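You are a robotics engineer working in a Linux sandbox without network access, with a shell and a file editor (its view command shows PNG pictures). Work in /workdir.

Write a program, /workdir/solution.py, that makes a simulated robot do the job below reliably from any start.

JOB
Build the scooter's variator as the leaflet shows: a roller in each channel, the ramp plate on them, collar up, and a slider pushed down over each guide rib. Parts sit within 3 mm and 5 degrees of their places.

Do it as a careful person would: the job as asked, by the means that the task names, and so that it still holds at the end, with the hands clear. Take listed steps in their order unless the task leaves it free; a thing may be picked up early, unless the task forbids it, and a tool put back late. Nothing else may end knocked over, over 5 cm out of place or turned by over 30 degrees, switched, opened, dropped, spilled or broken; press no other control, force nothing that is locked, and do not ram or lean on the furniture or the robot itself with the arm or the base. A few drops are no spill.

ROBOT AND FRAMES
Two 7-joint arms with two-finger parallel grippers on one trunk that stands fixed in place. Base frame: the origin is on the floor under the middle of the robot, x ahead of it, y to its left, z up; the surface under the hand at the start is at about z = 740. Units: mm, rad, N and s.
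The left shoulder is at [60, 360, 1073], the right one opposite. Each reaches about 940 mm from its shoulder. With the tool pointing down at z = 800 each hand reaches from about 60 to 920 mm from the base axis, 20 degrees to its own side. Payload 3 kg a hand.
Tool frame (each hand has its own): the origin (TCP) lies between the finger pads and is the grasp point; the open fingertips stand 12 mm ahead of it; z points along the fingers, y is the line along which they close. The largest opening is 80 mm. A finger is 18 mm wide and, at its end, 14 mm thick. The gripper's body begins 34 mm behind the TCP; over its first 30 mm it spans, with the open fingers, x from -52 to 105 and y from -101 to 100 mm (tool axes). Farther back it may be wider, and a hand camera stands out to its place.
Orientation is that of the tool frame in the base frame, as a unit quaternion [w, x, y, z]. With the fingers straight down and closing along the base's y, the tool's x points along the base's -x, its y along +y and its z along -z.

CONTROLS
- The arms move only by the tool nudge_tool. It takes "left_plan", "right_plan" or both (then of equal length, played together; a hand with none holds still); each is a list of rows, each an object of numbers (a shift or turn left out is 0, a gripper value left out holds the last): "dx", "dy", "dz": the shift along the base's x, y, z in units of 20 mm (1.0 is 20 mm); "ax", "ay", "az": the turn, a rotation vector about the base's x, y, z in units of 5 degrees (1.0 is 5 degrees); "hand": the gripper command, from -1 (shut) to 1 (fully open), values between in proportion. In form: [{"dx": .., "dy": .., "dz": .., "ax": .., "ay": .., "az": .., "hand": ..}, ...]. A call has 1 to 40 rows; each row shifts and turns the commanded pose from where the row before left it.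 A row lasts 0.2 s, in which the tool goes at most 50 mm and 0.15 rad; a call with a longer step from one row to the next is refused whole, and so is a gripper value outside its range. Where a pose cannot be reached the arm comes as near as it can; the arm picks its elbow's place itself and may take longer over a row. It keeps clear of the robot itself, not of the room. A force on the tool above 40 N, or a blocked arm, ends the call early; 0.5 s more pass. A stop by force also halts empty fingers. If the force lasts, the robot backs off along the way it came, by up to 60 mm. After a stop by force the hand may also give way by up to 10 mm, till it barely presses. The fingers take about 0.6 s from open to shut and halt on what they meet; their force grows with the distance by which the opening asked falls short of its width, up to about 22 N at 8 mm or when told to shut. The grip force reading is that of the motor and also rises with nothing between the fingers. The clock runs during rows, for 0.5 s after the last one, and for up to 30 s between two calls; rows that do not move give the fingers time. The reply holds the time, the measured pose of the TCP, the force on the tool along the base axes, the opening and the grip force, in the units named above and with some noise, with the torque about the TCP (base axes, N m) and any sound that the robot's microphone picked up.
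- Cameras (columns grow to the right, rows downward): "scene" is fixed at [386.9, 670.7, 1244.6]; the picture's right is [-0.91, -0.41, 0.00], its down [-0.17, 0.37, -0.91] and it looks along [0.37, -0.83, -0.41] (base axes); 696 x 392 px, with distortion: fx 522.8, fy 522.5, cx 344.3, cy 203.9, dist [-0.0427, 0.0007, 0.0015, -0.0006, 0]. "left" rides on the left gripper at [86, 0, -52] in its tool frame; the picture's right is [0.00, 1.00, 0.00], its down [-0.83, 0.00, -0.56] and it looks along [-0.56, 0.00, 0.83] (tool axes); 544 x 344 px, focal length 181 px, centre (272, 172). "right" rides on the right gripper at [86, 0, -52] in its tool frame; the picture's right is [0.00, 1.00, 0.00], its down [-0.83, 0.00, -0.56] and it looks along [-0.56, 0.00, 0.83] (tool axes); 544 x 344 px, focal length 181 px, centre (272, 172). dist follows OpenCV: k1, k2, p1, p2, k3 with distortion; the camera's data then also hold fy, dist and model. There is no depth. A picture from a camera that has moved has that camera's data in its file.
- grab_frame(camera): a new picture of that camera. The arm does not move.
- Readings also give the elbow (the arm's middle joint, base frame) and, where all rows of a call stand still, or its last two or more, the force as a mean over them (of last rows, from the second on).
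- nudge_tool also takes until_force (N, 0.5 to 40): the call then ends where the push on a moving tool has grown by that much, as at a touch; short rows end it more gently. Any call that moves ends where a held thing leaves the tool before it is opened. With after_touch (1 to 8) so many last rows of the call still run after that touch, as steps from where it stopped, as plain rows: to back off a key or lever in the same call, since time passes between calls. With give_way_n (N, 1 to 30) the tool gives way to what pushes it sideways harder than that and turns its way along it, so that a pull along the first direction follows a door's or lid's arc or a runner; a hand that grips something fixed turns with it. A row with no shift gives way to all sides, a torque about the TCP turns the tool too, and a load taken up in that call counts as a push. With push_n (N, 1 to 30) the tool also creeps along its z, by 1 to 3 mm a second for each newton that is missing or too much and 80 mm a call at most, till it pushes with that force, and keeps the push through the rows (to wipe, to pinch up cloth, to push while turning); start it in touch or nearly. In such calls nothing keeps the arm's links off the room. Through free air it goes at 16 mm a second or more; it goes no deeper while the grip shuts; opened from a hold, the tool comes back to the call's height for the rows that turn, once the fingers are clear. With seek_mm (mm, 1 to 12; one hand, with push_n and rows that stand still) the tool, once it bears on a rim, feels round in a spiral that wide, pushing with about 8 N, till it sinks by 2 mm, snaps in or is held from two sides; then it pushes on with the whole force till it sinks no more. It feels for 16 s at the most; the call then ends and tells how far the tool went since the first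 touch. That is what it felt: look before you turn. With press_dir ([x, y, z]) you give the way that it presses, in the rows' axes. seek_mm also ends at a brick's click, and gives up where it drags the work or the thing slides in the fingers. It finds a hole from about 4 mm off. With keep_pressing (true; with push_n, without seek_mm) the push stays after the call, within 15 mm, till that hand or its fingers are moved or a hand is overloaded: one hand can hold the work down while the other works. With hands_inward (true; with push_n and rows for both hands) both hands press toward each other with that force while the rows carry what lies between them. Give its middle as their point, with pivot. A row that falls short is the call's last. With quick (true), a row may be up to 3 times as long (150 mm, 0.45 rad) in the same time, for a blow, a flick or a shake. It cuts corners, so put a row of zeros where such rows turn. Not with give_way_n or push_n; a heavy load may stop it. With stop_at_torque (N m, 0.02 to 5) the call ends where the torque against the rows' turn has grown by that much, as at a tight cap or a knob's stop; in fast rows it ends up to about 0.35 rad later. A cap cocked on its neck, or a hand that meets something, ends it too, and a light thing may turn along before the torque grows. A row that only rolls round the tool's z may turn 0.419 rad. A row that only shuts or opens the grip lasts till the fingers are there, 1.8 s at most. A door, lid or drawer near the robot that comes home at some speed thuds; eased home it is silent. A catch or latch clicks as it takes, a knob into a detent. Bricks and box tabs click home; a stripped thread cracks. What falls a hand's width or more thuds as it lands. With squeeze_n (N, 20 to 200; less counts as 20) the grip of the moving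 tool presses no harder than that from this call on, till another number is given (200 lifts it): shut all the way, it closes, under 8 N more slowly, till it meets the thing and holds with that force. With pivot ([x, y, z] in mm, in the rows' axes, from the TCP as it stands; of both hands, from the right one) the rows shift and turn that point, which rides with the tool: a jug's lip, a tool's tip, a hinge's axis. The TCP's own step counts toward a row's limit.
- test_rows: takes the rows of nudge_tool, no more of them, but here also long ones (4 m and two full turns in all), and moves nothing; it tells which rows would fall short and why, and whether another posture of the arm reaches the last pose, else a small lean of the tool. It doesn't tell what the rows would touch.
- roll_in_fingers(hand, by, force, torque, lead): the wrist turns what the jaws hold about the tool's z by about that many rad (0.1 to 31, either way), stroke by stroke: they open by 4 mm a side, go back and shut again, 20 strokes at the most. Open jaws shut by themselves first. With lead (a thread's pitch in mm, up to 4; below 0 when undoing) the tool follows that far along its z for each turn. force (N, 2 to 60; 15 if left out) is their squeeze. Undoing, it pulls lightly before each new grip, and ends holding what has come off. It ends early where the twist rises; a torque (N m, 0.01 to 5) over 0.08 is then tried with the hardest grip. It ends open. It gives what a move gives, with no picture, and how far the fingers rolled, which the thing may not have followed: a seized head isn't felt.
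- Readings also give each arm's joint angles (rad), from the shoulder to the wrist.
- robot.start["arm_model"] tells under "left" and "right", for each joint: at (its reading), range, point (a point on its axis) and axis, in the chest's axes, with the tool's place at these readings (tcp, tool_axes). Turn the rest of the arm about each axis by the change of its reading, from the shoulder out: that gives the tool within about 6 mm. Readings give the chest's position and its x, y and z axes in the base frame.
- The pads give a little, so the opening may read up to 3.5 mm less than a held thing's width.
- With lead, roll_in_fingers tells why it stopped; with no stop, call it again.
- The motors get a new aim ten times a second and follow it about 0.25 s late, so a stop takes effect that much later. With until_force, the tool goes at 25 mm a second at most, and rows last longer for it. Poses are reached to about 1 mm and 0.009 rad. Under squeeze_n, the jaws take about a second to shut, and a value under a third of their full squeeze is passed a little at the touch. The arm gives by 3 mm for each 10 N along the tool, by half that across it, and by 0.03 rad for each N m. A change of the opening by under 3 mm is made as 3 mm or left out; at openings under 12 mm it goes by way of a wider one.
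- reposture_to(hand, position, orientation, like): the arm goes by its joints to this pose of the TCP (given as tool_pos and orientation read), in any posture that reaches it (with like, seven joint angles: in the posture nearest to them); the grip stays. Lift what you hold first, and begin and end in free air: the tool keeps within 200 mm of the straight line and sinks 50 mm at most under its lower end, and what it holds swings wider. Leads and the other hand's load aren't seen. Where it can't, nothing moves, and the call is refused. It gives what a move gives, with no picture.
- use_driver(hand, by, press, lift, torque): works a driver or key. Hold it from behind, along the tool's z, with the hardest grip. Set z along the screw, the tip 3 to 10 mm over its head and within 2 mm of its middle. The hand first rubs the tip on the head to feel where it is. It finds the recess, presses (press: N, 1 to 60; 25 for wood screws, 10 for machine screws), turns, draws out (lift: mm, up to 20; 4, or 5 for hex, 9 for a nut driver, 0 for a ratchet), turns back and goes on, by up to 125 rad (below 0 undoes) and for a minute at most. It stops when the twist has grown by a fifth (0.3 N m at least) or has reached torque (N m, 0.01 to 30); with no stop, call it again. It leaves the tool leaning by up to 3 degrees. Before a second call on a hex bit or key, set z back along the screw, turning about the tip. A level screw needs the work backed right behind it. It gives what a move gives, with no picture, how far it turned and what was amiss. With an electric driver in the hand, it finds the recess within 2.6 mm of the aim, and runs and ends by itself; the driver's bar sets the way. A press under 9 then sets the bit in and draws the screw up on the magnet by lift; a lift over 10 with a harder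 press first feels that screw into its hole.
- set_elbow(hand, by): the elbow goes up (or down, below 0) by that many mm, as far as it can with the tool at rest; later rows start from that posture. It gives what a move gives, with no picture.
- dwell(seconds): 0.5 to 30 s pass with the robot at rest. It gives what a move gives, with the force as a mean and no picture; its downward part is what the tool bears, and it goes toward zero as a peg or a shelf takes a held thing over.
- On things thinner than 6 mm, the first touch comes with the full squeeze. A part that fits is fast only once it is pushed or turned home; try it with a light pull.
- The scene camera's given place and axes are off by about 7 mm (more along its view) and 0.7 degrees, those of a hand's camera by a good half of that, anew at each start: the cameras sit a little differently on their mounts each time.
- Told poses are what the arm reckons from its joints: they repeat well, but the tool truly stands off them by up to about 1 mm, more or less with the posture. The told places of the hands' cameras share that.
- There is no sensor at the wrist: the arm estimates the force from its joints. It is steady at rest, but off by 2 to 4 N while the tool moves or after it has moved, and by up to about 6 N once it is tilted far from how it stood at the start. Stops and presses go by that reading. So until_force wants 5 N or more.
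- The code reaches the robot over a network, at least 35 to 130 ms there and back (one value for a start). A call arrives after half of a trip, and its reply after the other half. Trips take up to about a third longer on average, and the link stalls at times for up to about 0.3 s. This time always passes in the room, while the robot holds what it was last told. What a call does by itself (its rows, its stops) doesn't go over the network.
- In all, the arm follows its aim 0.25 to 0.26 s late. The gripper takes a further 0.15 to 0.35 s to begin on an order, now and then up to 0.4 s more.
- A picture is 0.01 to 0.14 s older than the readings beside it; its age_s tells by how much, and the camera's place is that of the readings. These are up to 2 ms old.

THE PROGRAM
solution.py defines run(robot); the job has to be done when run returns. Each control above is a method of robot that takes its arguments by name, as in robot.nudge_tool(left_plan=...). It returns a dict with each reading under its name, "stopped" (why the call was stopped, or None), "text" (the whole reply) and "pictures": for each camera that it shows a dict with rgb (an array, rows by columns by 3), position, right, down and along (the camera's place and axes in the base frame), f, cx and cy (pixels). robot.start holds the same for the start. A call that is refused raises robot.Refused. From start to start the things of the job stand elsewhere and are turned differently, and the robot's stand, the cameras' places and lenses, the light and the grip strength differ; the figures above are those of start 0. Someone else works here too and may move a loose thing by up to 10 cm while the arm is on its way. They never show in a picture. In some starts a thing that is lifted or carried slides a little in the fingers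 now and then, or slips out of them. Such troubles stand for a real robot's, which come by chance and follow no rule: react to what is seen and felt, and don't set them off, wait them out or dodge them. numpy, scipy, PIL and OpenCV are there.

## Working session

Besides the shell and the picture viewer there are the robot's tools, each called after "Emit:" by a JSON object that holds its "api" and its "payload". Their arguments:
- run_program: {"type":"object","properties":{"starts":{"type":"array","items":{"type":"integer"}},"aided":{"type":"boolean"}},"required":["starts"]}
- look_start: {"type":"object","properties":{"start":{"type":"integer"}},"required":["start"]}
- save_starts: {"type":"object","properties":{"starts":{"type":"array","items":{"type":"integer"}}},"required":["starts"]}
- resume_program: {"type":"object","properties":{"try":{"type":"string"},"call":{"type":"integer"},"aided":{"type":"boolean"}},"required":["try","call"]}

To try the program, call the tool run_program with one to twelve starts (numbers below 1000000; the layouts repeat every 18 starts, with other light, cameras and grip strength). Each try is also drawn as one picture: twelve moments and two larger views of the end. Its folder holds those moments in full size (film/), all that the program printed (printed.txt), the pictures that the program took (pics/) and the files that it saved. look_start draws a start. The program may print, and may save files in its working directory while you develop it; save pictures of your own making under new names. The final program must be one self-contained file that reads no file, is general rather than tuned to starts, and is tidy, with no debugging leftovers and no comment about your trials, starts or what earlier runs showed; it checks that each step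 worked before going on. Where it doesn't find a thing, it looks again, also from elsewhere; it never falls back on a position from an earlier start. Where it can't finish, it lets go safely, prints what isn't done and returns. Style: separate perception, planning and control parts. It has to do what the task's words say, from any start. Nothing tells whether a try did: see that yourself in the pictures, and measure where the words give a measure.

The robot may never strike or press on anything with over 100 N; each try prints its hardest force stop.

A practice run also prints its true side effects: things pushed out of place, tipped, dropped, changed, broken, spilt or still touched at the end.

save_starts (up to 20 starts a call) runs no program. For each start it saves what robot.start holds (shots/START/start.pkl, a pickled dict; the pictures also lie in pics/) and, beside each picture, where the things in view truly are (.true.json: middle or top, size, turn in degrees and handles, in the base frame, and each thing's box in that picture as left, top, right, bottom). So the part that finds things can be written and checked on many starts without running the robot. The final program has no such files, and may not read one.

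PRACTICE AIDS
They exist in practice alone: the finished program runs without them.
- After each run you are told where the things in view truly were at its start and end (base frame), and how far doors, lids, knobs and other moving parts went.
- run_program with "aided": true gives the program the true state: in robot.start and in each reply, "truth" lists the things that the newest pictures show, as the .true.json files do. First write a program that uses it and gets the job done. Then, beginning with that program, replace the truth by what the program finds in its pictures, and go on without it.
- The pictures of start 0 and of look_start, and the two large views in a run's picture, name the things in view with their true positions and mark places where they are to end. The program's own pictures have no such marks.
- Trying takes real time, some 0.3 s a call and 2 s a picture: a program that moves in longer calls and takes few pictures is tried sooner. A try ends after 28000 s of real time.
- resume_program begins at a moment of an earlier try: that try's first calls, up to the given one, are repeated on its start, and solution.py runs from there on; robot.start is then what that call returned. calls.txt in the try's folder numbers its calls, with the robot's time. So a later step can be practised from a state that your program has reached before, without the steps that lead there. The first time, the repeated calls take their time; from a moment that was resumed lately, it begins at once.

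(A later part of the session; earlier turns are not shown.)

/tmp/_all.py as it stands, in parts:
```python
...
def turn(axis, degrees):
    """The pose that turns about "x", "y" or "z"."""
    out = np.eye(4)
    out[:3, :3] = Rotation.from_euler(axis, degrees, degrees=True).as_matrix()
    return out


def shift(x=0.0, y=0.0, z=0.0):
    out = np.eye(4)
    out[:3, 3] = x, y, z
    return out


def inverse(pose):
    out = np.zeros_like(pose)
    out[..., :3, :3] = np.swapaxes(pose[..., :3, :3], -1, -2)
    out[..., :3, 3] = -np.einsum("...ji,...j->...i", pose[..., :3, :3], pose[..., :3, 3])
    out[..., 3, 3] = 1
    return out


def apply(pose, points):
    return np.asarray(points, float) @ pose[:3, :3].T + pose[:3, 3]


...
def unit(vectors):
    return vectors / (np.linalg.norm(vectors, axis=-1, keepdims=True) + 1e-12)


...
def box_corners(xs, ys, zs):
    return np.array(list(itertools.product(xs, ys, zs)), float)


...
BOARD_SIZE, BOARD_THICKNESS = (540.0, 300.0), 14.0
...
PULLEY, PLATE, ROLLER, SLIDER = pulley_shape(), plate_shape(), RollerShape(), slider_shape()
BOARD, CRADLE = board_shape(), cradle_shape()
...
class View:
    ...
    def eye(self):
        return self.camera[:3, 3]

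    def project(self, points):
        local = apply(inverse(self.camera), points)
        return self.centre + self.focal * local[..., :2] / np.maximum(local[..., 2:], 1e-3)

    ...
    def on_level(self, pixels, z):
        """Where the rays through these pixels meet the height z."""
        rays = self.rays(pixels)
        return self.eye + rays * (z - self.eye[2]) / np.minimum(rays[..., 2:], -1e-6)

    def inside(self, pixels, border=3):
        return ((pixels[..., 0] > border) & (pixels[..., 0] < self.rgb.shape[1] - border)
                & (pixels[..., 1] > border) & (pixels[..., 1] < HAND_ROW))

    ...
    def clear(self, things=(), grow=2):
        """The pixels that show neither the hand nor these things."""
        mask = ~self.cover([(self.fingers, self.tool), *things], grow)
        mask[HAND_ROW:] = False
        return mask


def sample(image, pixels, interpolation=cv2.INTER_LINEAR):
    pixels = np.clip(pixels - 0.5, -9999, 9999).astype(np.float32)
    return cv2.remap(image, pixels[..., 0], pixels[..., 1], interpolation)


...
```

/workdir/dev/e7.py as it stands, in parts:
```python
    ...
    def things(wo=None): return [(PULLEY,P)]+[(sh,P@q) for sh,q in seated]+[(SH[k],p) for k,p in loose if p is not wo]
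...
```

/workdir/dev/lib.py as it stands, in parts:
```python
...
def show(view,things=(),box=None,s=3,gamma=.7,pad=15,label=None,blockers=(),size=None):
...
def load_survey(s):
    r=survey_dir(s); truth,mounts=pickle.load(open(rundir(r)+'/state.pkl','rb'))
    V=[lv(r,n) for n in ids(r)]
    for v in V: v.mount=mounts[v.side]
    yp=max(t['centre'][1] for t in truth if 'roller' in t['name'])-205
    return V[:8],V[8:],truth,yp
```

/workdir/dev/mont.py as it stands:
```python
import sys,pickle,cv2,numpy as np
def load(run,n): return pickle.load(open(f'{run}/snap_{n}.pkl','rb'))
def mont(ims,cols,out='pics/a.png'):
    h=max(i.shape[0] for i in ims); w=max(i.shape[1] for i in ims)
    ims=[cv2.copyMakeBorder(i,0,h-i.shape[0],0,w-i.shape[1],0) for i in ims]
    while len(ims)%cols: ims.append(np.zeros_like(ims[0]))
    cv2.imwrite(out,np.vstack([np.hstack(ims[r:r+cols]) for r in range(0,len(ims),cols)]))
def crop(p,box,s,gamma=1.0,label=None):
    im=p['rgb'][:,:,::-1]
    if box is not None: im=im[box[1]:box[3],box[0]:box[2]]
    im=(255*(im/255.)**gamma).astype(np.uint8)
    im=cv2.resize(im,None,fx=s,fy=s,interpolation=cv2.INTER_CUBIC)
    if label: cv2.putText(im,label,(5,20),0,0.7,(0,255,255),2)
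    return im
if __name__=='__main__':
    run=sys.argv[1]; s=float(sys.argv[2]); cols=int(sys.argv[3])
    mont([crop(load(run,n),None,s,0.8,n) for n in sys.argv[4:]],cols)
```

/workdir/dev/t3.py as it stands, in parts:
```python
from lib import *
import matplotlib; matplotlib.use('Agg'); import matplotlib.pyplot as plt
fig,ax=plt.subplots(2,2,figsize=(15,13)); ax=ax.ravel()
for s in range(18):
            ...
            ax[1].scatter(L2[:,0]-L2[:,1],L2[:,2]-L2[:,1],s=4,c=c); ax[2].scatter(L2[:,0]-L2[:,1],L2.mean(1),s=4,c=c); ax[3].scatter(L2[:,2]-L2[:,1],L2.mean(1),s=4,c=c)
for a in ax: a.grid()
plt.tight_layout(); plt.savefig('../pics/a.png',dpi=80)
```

View /workdir/pics/a.png

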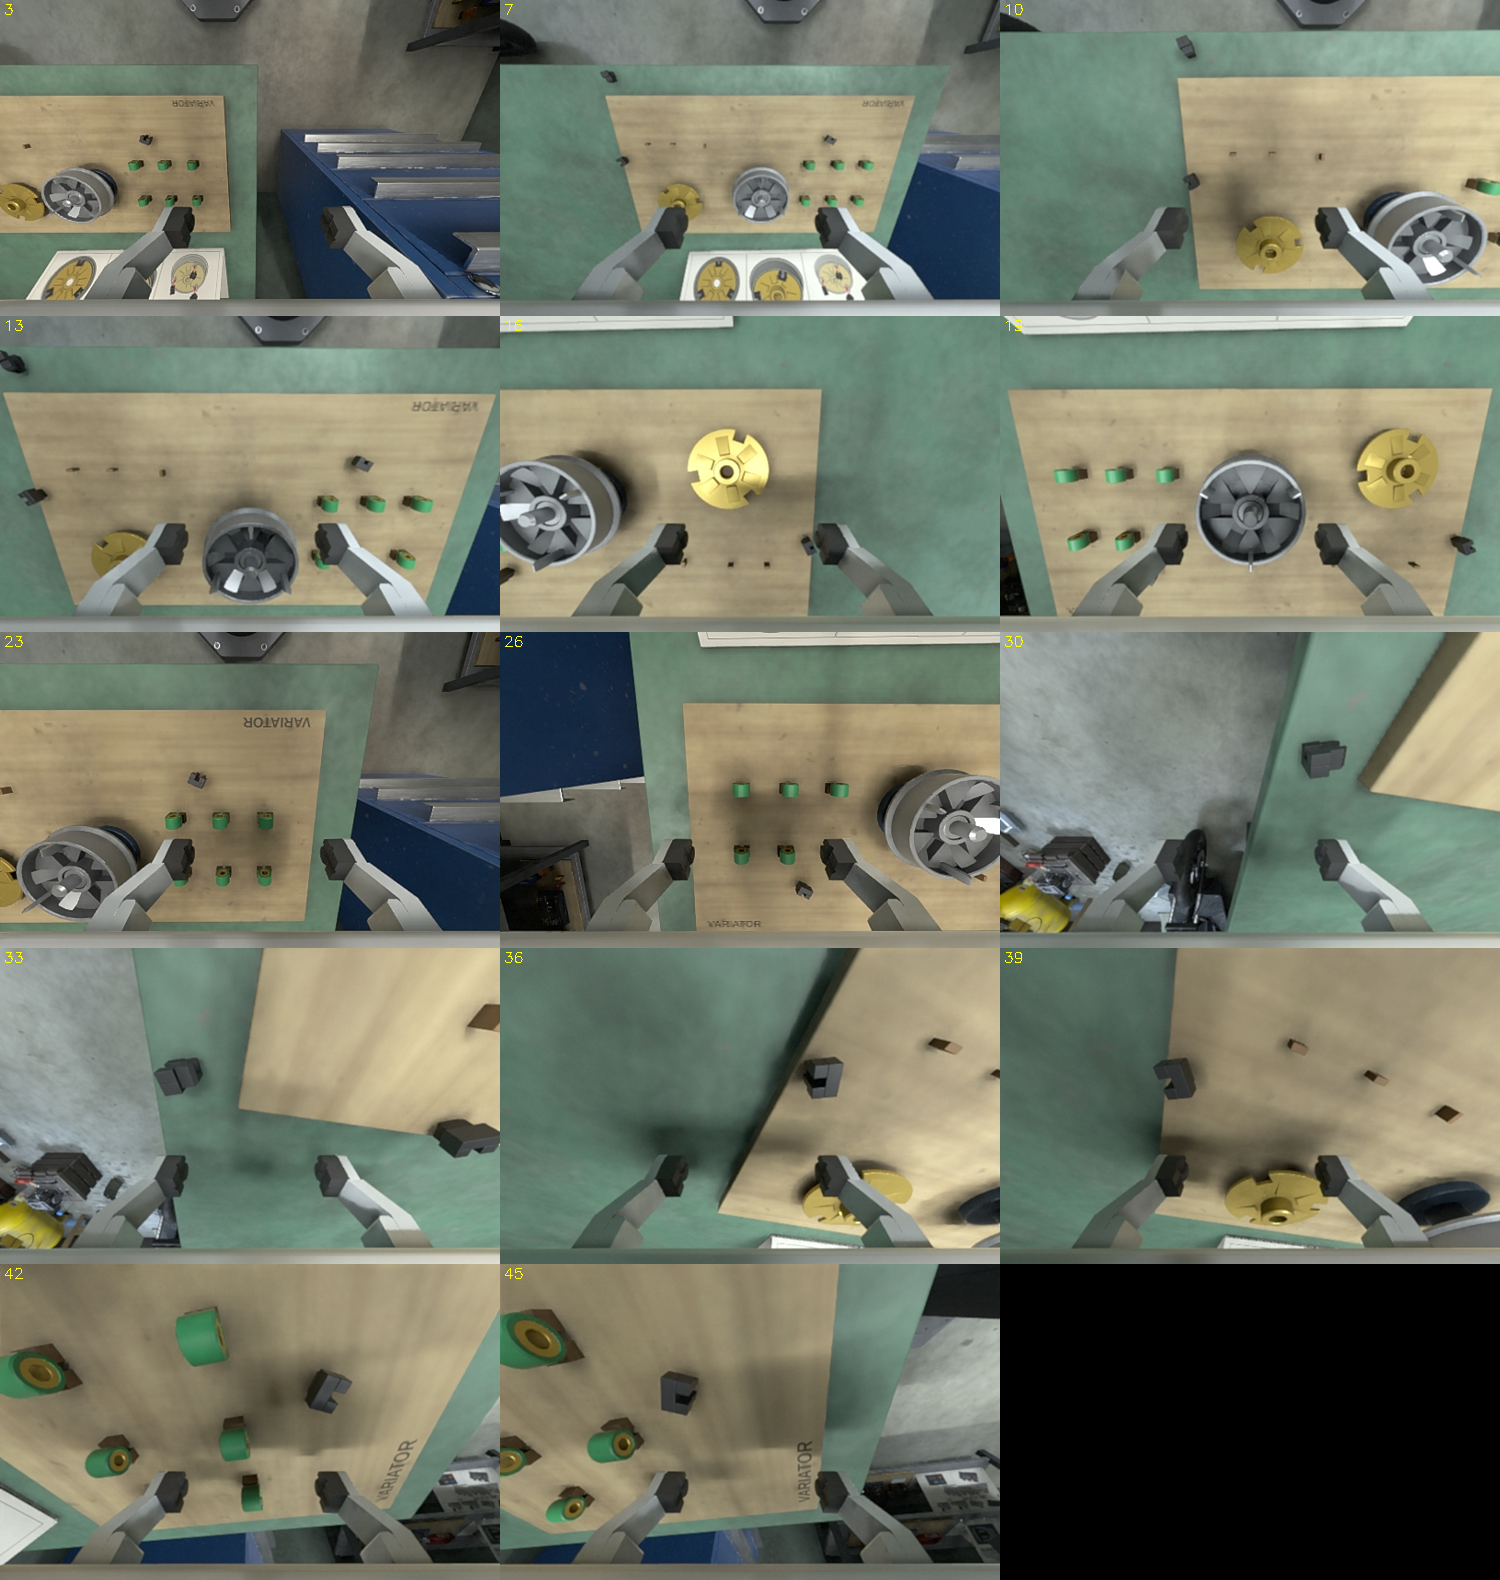

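```bash
cd /workdir/dev; python3 - <<'EOF'
s=open('t3.py').read()
s=s.replace("""import matplotlib; matplotlib.use('Agg'); import matplotlib.pyplot as plt
fig,ax=plt.subplots(2,2,figsize=(15,13)); ax=ax.ravel()""","""COL=dict(tan=(100,160,210),teal=(128,128,0),lime=(0,255,0),gold=(0,215,255),grey=(150,150,150),k=(0,0,0),pink=(200,150,255),purple=(160,0,160))
class Ax:
    def __init__(s,xr,yr):
        s.im=np.full((520,560,3),255,np.uint8); s.xr,s.yr=xr,yr
        for x in np.arange(-3,3,.25):
            p=s.p(x,x); cv2.line(s.im,(p[0],0),(p[0],520),(220,220,220)); cv2.line(s.im,(0,p[1]),(560,p[1]),(220,220,220))
            cv2.putText(s.im,'%.2f'%x,(p[0]-15,515),0,.35,0); cv2.putText(s.im,'%.2f'%x,(0,p[1]),0,.35,0)
    def p(s,x,y): return int((x-s.xr[0])/(s.xr[1]-s.xr[0])*560),int(520-(y-s.yr[0])/(s.yr[1]-s.yr[0])*520)
    def scatter(s_,X,Y,s,c):
        for x,y in zip(X,Y): cv2.circle(s_.im,s_.p(x,y),1,COL[c],-1)
ax=[Ax((-1.2,.6),(-1.3,.5)),Ax((-1.4,.4),(-1,.8)),Ax((-1.4,.4),(-1.8,.8)),Ax((-1,.8),(-1.8,.8))]""")
s=s[:s.index("for a in ax: a.grid()")]+"mont([a.im for a in ax],2,'../pics/a.png')\n"
open('t3.py','w').write(s)
EOF
python3 t3.py
```

```text
(no output)
```

View /workdir/pics/a.png

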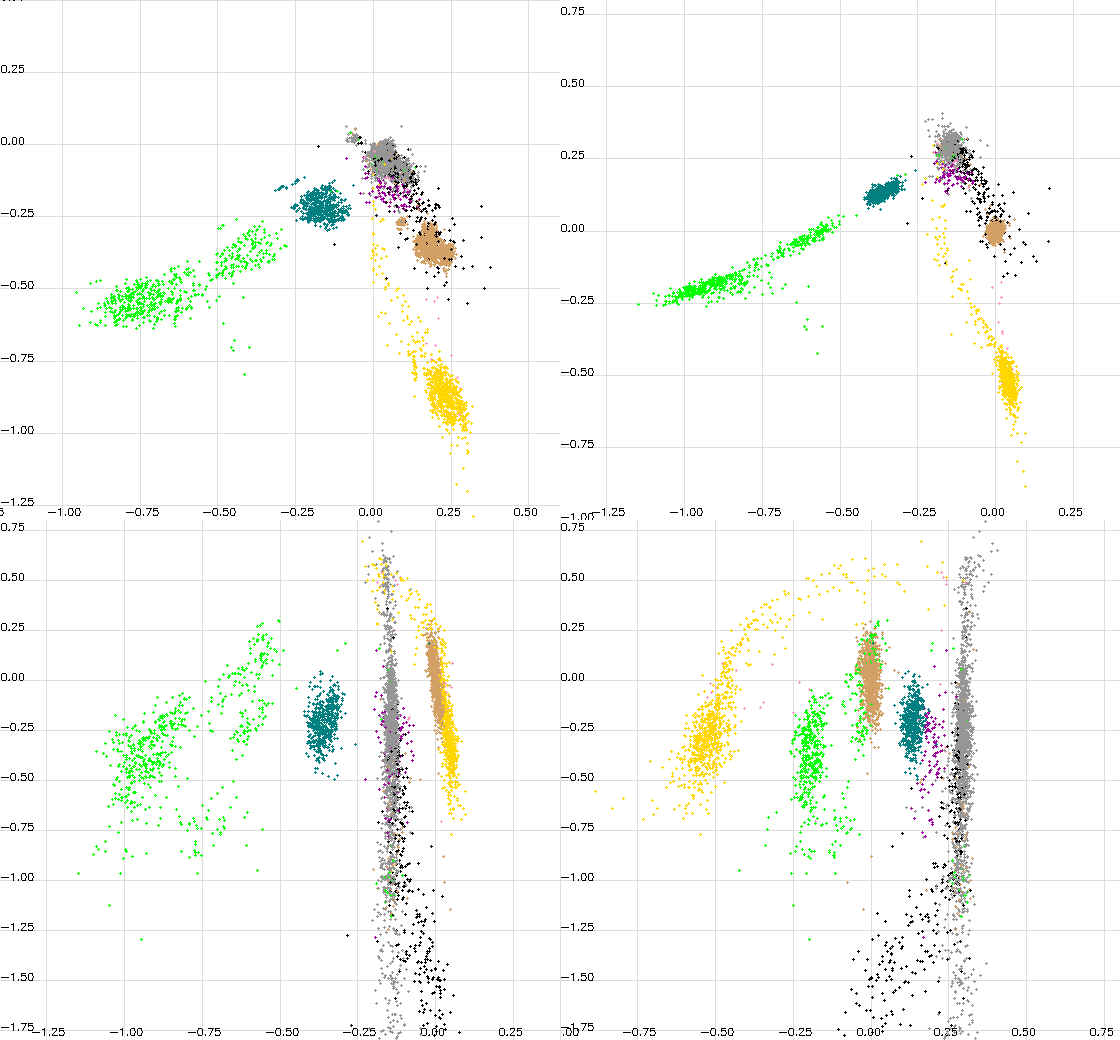

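```bash
cd /workdir/dev; cat > t4.py <<'EOF'
from lib import *
A=[];b=[]
V,C,truth,yp=load_survey(8)
by={v.n:v for v in V}
for n,px in ((3,(400,200)),(23,(356,175)),(26,(100,150)),(7,(425,165))):
    v=by[n]; p=v.on_level(np.array(px)/.92,700); d=unit((p-v.eye)[:2]); nn=np.array([-d[1],d[0]]); A.append(nn); b.append(nn@v.eye[:2])
x=np.linalg.lstsq(np.array(A),np.array(b),rcond=None)[0]; print(x,np.array(A)@x-b)
ims=[]
for s in (8,15,2,13):
    st=pickle.load(open(f'../shots/{s}/start.pkl','rb'))
    ims.append(st['pictures']['left']['rgb'][:,:,::-1]); print(st['left_tool_pos'])
ims+= [show(v,[],None,1) for v in (load_survey(15)[0][0],load_survey(15)[0][5],load_survey(2)[0][0],load_survey(2)[0][1],load_survey(16)[0][1])]
mont(ims,3,'../pics/a.png')
EOF
python3 t4.py; grep -h -o '"variator leaflet[^}]*' -r ../runs/011_start0/ | head -2; python3 -c "
from lib import *
for s in range(18): print(s,load_survey(s)[3],[(t['centre'],t['size'],t['yaw'],t['tilt'],t['foot_top_z']) for t in load_survey(s)[2] if 'leaf' in t['name']])"
```

```text
[790.28532587 394.28764976] [-36.62972776  35.25324084  -6.18479102   6.36454909]
[639.9, 167.2, 1125.1]
[550.0, 200.0, 1077.3]
[524.3, 244.9, 1023.3]
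[602.7, 212.8, 1108.8]
0 -50.0 [([1055.0, -129.0, 873.0], [420.0, 193.0, 265.0], -85.0, 0, [740.0, 1005.0])]
1 0.0 [([1067.0, -8.0, 873.0], [420.0, 193.0, 265.0], -96.0, 0, [740.0, 1005.0])]
2 -50.0 [([1057.0, -50.0, 873.0], [420.0, 193.0, 265.0], -79.0, 0, [740.0, 1005.0])]
3 -50.0 [([1036.0, -109.0, 873.0], [420.0, 193.0, 265.0], -83.0, 0, [740.0, 1005.0])]
4 50.0 [([1072.0, 46.0, 873.0], [420.0, 193.0, 265.0], -97.0, 0, [740.0, 1005.0])]
5 50.0 [([1057.0, -48.0, 873.0], [420.0, 193.0, 265.0], -93.0, 0, [740.0, 1005.0])]
6 -50.0 [([1069.0, -16.0, 873.0], [420.0, 193.0, 265.0], -77.0, 0, [740.0, 1005.0])]
7 -50.0 [([1056.0, -105.0, 873.0], [420.0, 193.0, 265.0], -85.0, 0, [740.0, 1005.0])]
8 -150.0 [([1053.0, -110.0, 873.0], [420.0, 193.0, 265.0], -89.0, 0, [740.0, 1005.0])]
9 0.0 [([1049.0, -47.0, 873.0], [420.0, 193.0, 265.0], -86.0, 0, [740.0, 1005.0])]
10 0.0 [([1035.0, -17.0, 873.0], [420.0, 193.0, 265.0], -94.0, 0, [740.0, 1005.0])]
11 -50.0 [([1048.0, -17.0, 873.0], [420.0, 193.0, 265.0], -83.0, 0, [740.0, 1005.0])]
12 -50.0 [([1061.0, -77.0, 873.0], [420.0, 193.0, 265.0], -101.0, 0, [740.0, 1005.0])]
13 -100.0 [([1047.0, -184.0, 873.0], [420.0, 193.0, 265.0], -98.0, 0, [740.0, 1005.0])]
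14 0.0 [([1036.0, 47.0, 873.0], [420.0, 193.0, 265.0], -89.0, 0, [740.0, 1005.0])]
15 -150.0 [([1019.0, -127.0, 873.0], [420.0, 193.0, 265.0], -92.0, 0, [740.0, 1005.0])]
16 50.0 [([1059.0, 76.0, 873.0], [420.0, 193.0, 265.0], -101.0, 0, [740.0, 1005.0])]
17 -50.0 [([1030.0, -119.0, 873.0], [420.0, 193.0, 265.0], -88.0, 0, [740.0, 1005.0])]
```

View /workdir/pics/a.png

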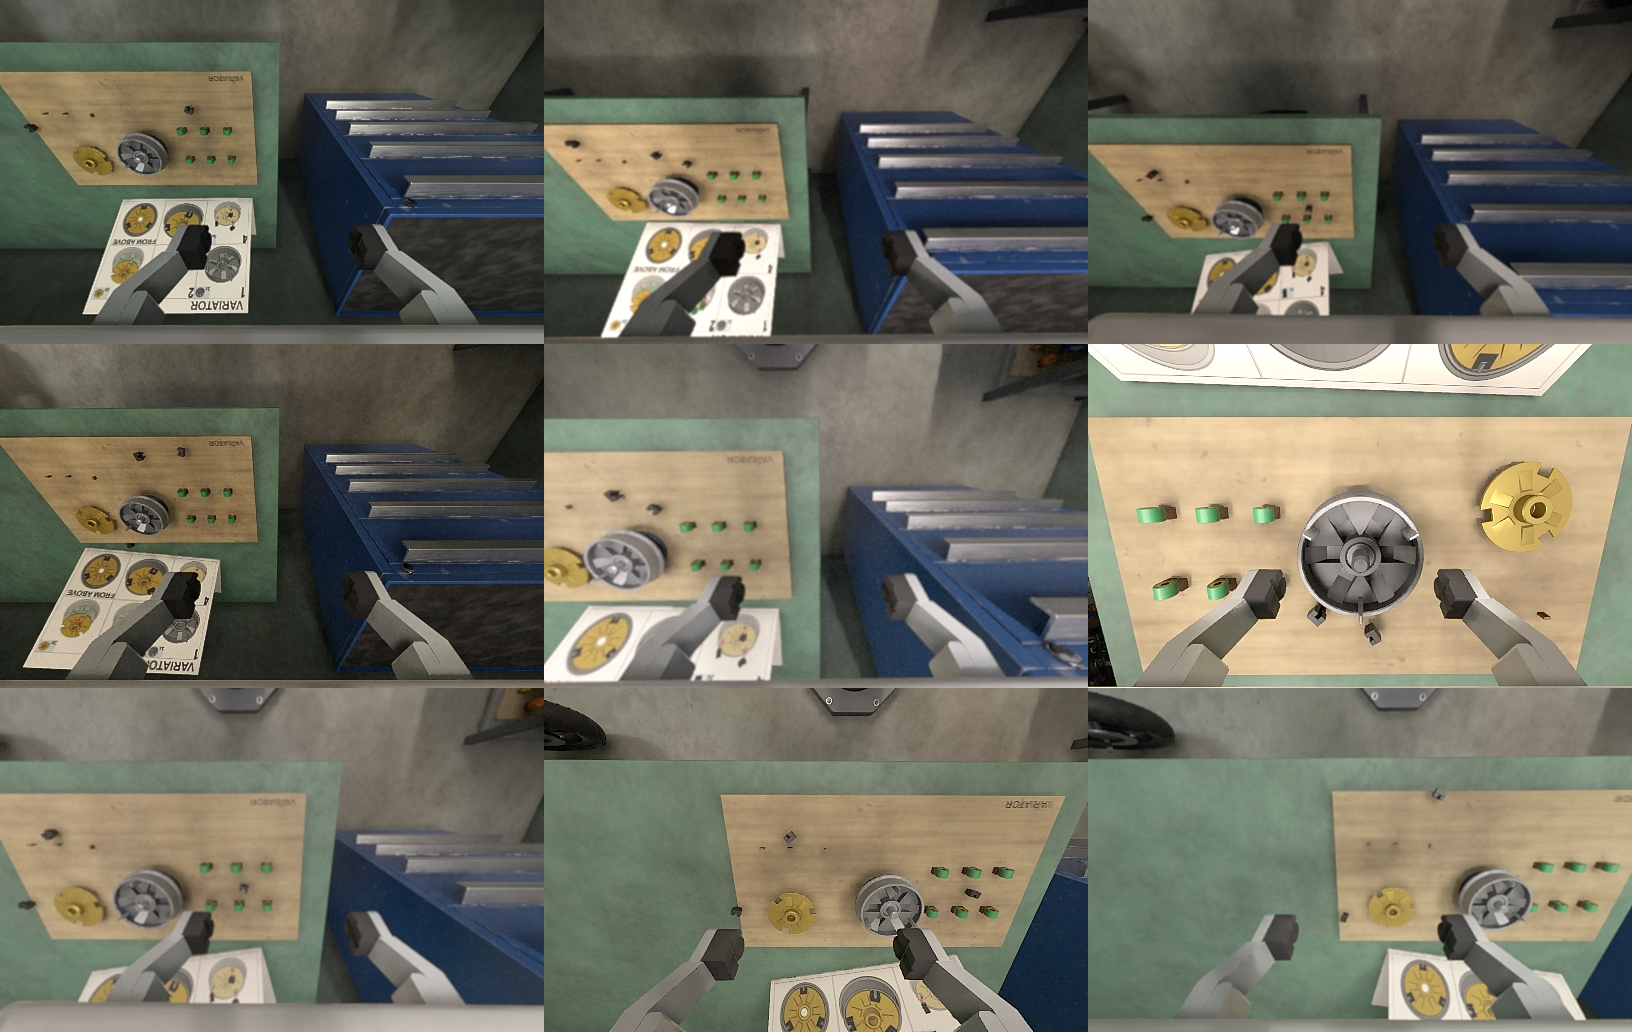

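```bash
cd /workdir; cat > src/30_finding.py <<'EOF'


# --------------------------------------------------------------------------------------
# Perception: finding things by colour in several pictures at once
# --------------------------------------------------------------------------------------

BENCH_HEIGHT = 740.0
WOOD_TONE = np.array([0.19, -0.36, 0.0])


def tones(view, board=None):
    """Per pixel the logarithms of red over green, blue over green and brightness, less the board's."""
    logs = np.log(view.smooth + 4)
    image = np.dstack([logs[..., 0] - logs[..., 1], logs[..., 2] - logs[..., 1], logs.mean(-1)])
    if board is not None:
        grid = box_corners(*(np.linspace(-0.48, 0.48, 25) * size for size in BOARD_SIZE), [0])
        pixels = view.project(apply(board, grid))
        found = image[tuple(pixels[view.inside(pixels)].astype(int).T[::-1])]
        found = found[np.linalg.norm((found - WOOD_TONE)[:, :2], axis=1) < 0.2]
        if len(found) > 10:
            return (image - np.median(found, 0)).astype(np.float32)
    return (image - WOOD_TONE - [0, 0, np.median(image[..., 2])]).astype(np.float32)


def ramp(values, zero, one):
    return np.clip((values - zero) / (one - zero), 0, 1)


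def near_tone(image, red, blue, spread):
    return ramp(np.hypot(image[..., 0] - red, image[..., 1] - blue), 1.5 * spread, spread)


def is_wood(image):
    return near_tone(image, 0, 0, 0.12)


def is_bench(image):
    return near_tone(image, -0.36, 0.13, 0.08)


def is_grey(image):
    return near_tone(image, -0.14, 0.29, 0.09)


def is_white(image):
    return is_grey(image) * ramp(image[..., 2], -0.1, 0.1)


def is_gold(image):
    return ramp(image[..., 1], -0.2, -0.35) * ramp(image[..., 0], -0.35, -0.2)


def is_green(image):
    return ramp(image[..., 0], -0.42, -0.56) * ramp(image[..., 1], 0.2, 0.1)


def disc(radius):
    return cv2.getStructuringElement(cv2.MORPH_ELLIPSE, (2 * int(radius) + 1,) * 2)


class Overview:
    """Several views laid over each other on a level grid, where each votes on what is there."""

    CELL = 1.5

    def __init__(self, views, board, centre, half_size):
        self.views, self.images = views, [tones(view, board) for view in views]
        axes = [np.arange(c - half, c + half, self.CELL) for c, half in zip(centre, half_size)]
        self.places = np.stack(np.meshgrid(*axes, indexing="ij"), -1)

    def vote(self, judge, heights, things=()):
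        """The mean verdict on the points at these heights, of the views that show them past these things."""
        points = np.dstack([self.places, np.broadcast_to(heights, self.places.shape[:2])])
        total, weights = 0.0, 1e-3
        for view, image in zip(self.views, self.images):
            pixels = view.project(points)
            shown = sample(view.clear(things).astype(np.float32), pixels) * view.inside(pixels)
            weight = shown * (200 / np.linalg.norm(points - view.eye, axis=-1)) ** 2
            layer = sample(image, pixels)
            layer[shown < 0.5] = 0
            total, weights = total + weight * judge(layer), weights + weight
        return (total / weights).astype(np.float32)

    def darkness(self, layer):
        """How much darker than its surroundings a small patch is."""
        return cv2.morphologyEx(layer[..., 2], cv2.MORPH_BLACKHAT, disc(19 / self.CELL))

    def peaks(self, votes, size, least):
        """The places, best first, where a patch of that size gets at least that mean vote."""
        kernel = disc(size / 2 / self.CELL).astype(np.float32)
        merit = cv2.filter2D(votes, -1, kernel / kernel.sum())
        merit = cv2.GaussianBlur(merit, (0, 0), size / 8 / self.CELL)
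        found = []
        while merit.max() >= least and len(found) < 20:
            best = np.unravel_index(merit.argmax(), merit.shape)
            found.append((self.places[best], float(merit[best])))
            merit[np.linalg.norm(self.places - self.places[best], axis=-1) < size + 4] = 0
        return found

    def patches(self, mask):
        """The places in each connected part of the mask, the largest first."""
        count, labels = cv2.connectedComponents(mask.astype(np.uint8))
        sizes = np.bincount(labels.ravel())
        return [self.places[labels == i] for i in 1 + np.argsort(-sizes[1:])[:40]]
EOF
cat > dev/t5.py <<'EOF'
from lib import *
import time
ims=[]
for s in map(int,sys.argv[1:]):
    V,C,truth,yp=load_survey(s)
    B=shift(744,yp,754)@turn('z',90)
    t=time.time()
    o=Overview(V,B,(744,yp),(280,420))
    th=[(PULLEY,shift(769,yp,754)@turn('z',180)),(PLATE,shift(804,yp-165,764)@turn('z',100))]
    loc=apply(inverse(B),np.dstack([o.places,0*o.places[...,0]]))
    floor=np.where((np.abs(loc[...,0])<270)&(np.abs(loc[...,1])<150),754,740)
    a=np.dstack([o.vote(is_grey,799),o.vote(is_green,floor+12,th),o.vote(is_gold,767)])
    b=np.dstack([o.vote(is_white,740),o.vote(is_bench,740,[(BOARD,B)]),o.vote(is_wood,754)])
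    c=np.dstack([o.vote(lambda l:ramp(o.darkness(l),.25,.6)*(1-is_green(l))*ramp(l[...,1],-.05,.12),floor+9,th),o.vote(lambda l:ramp(o.darkness(l),.1,.5),floor+4,th),o.vote(lambda l:ramp(o.darkness(l),.25,.6),floor+9,th)])
    print(time.time()-t)
    ims+=[np.uint8(255*np.clip(x,0,1))[::-1,::-1] for x in (a,b,c)]
mont(ims,3,'../pics/a.png')
EOF
cd dev; python3 t5.py 8 13 17 2
```

```text
1.620208501815796
1.328627109527588
1.3591887950897217
1.3680555820465088
```

View /workdir/pics/a.png

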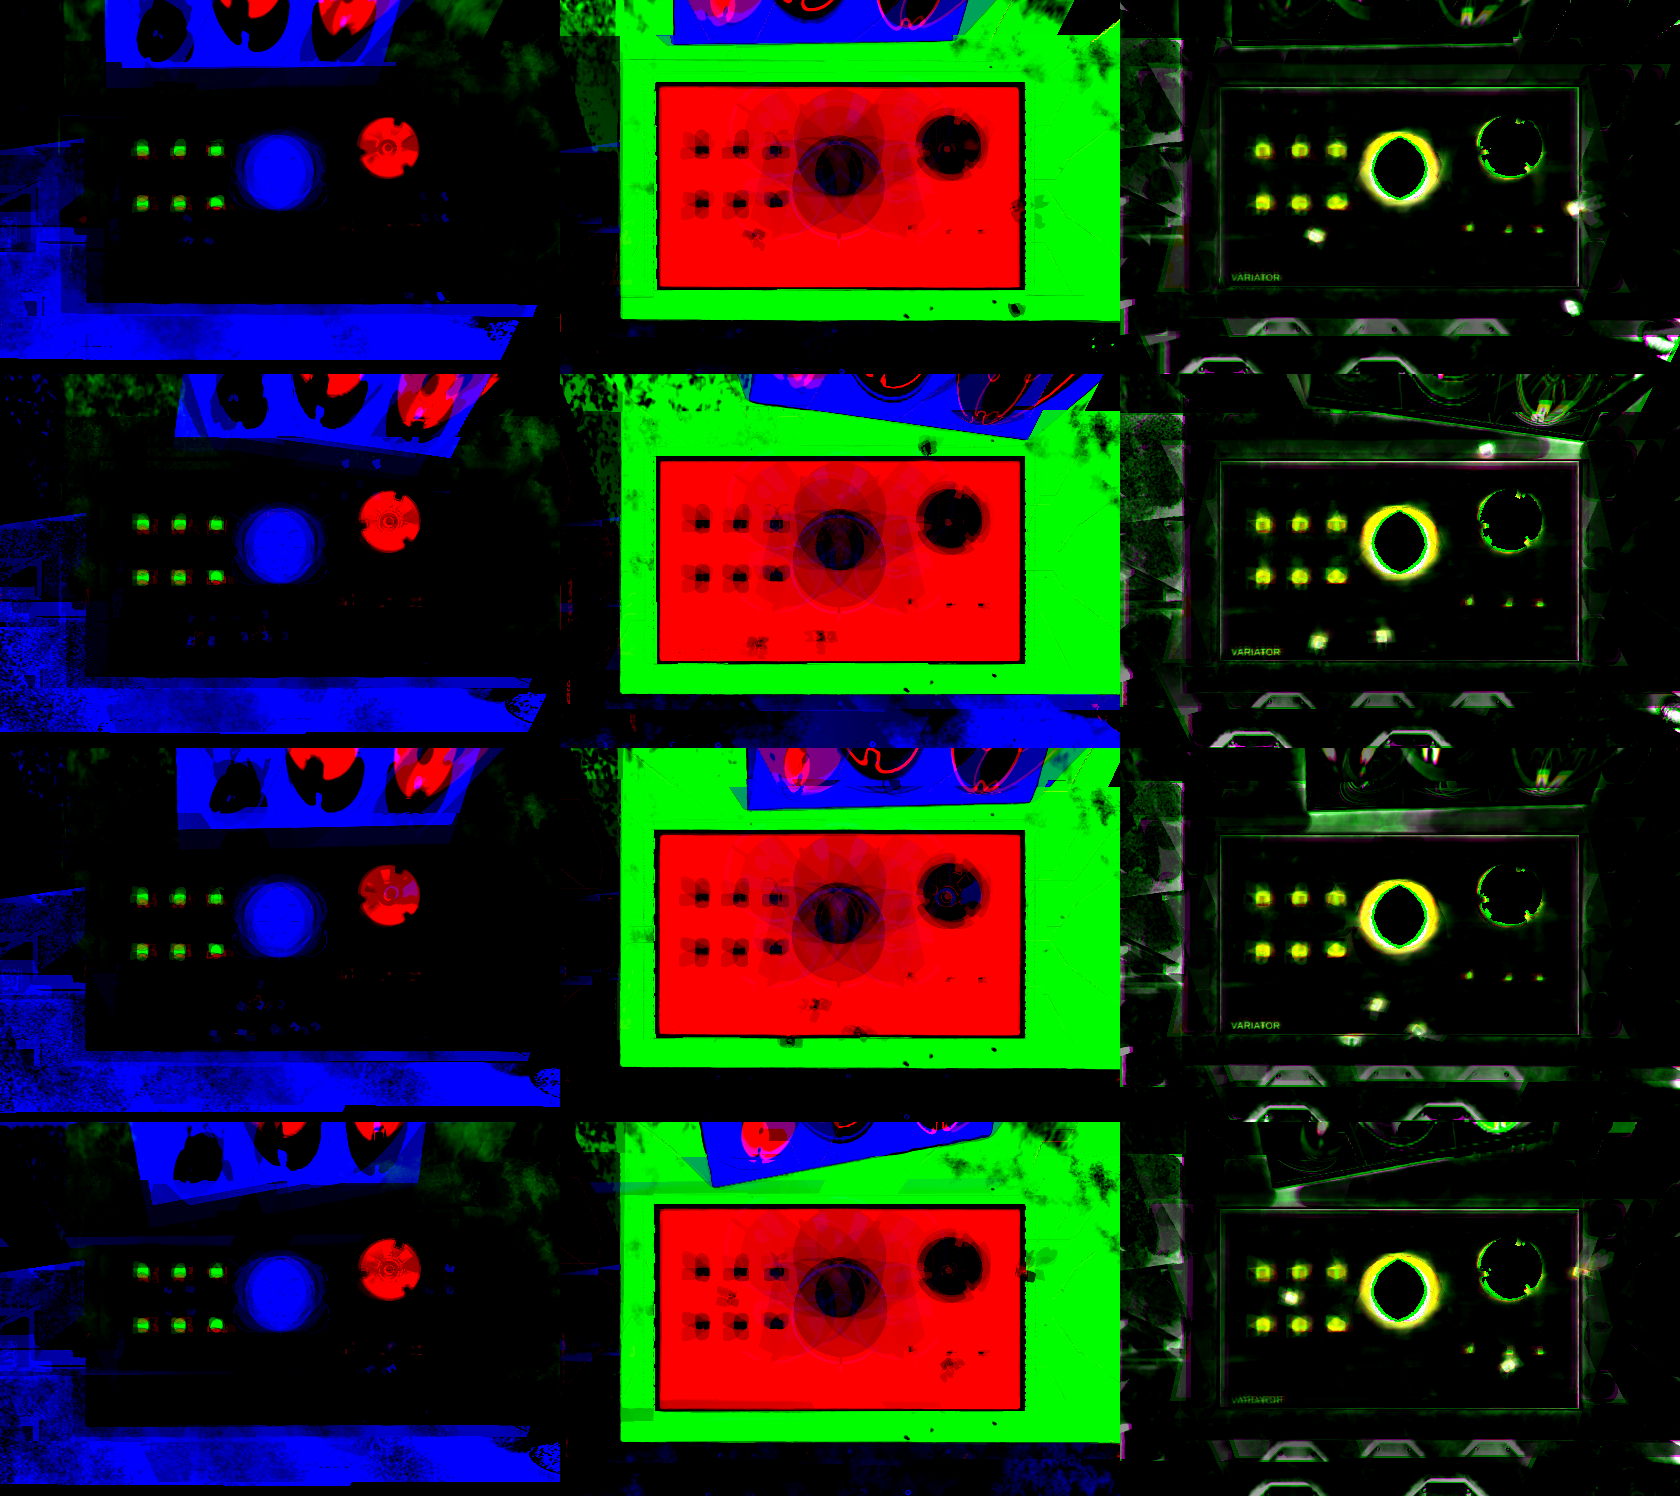

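```bash
cd /workdir; cat > dev/t6.py <<'EOF'
from lib import *
ims=[]
def is_black(image,size):
    dark=cv2.morphologyEx(image[...,2],cv2.MORPH_BLACKHAT,disc(size))
    return dark
for s in map(int,sys.argv[1:]):
    V,C,truth,yp=load_survey(s)
    B=shift(744,yp,754)@turn('z',90)
    S=[t for t in truth if 'slider' in t['name']][:3]
    row=[];row2=[]
    for i,v in enumerate(C):
        im=tones(v,B); c=v.project(np.array(S[i//2]['centre'])).astype(int)
        sl=np.s_[max(c[1]-50,0):c[1]+50,c[0]-50:c[0]+50]
        g=np.dstack([is_wood(im),is_bench(im),ramp(im[...,2],-.5,-1.5)])[sl]
        row.append(cv2.resize(np.uint8(255*(v.rgb[sl][...,::-1]/255)**.7),None,fx=2.5,fy=2.5,interpolation=cv2.INTER_CUBIC)); row2.append(cv2.resize(np.uint8(255*g),None,fx=2.5,fy=2.5))
    ims+=row+row2
mont(ims,6,'../pics/a.png')
EOF
cd dev; python3 t6.py 17 13 7
```

```text
(no output)
```

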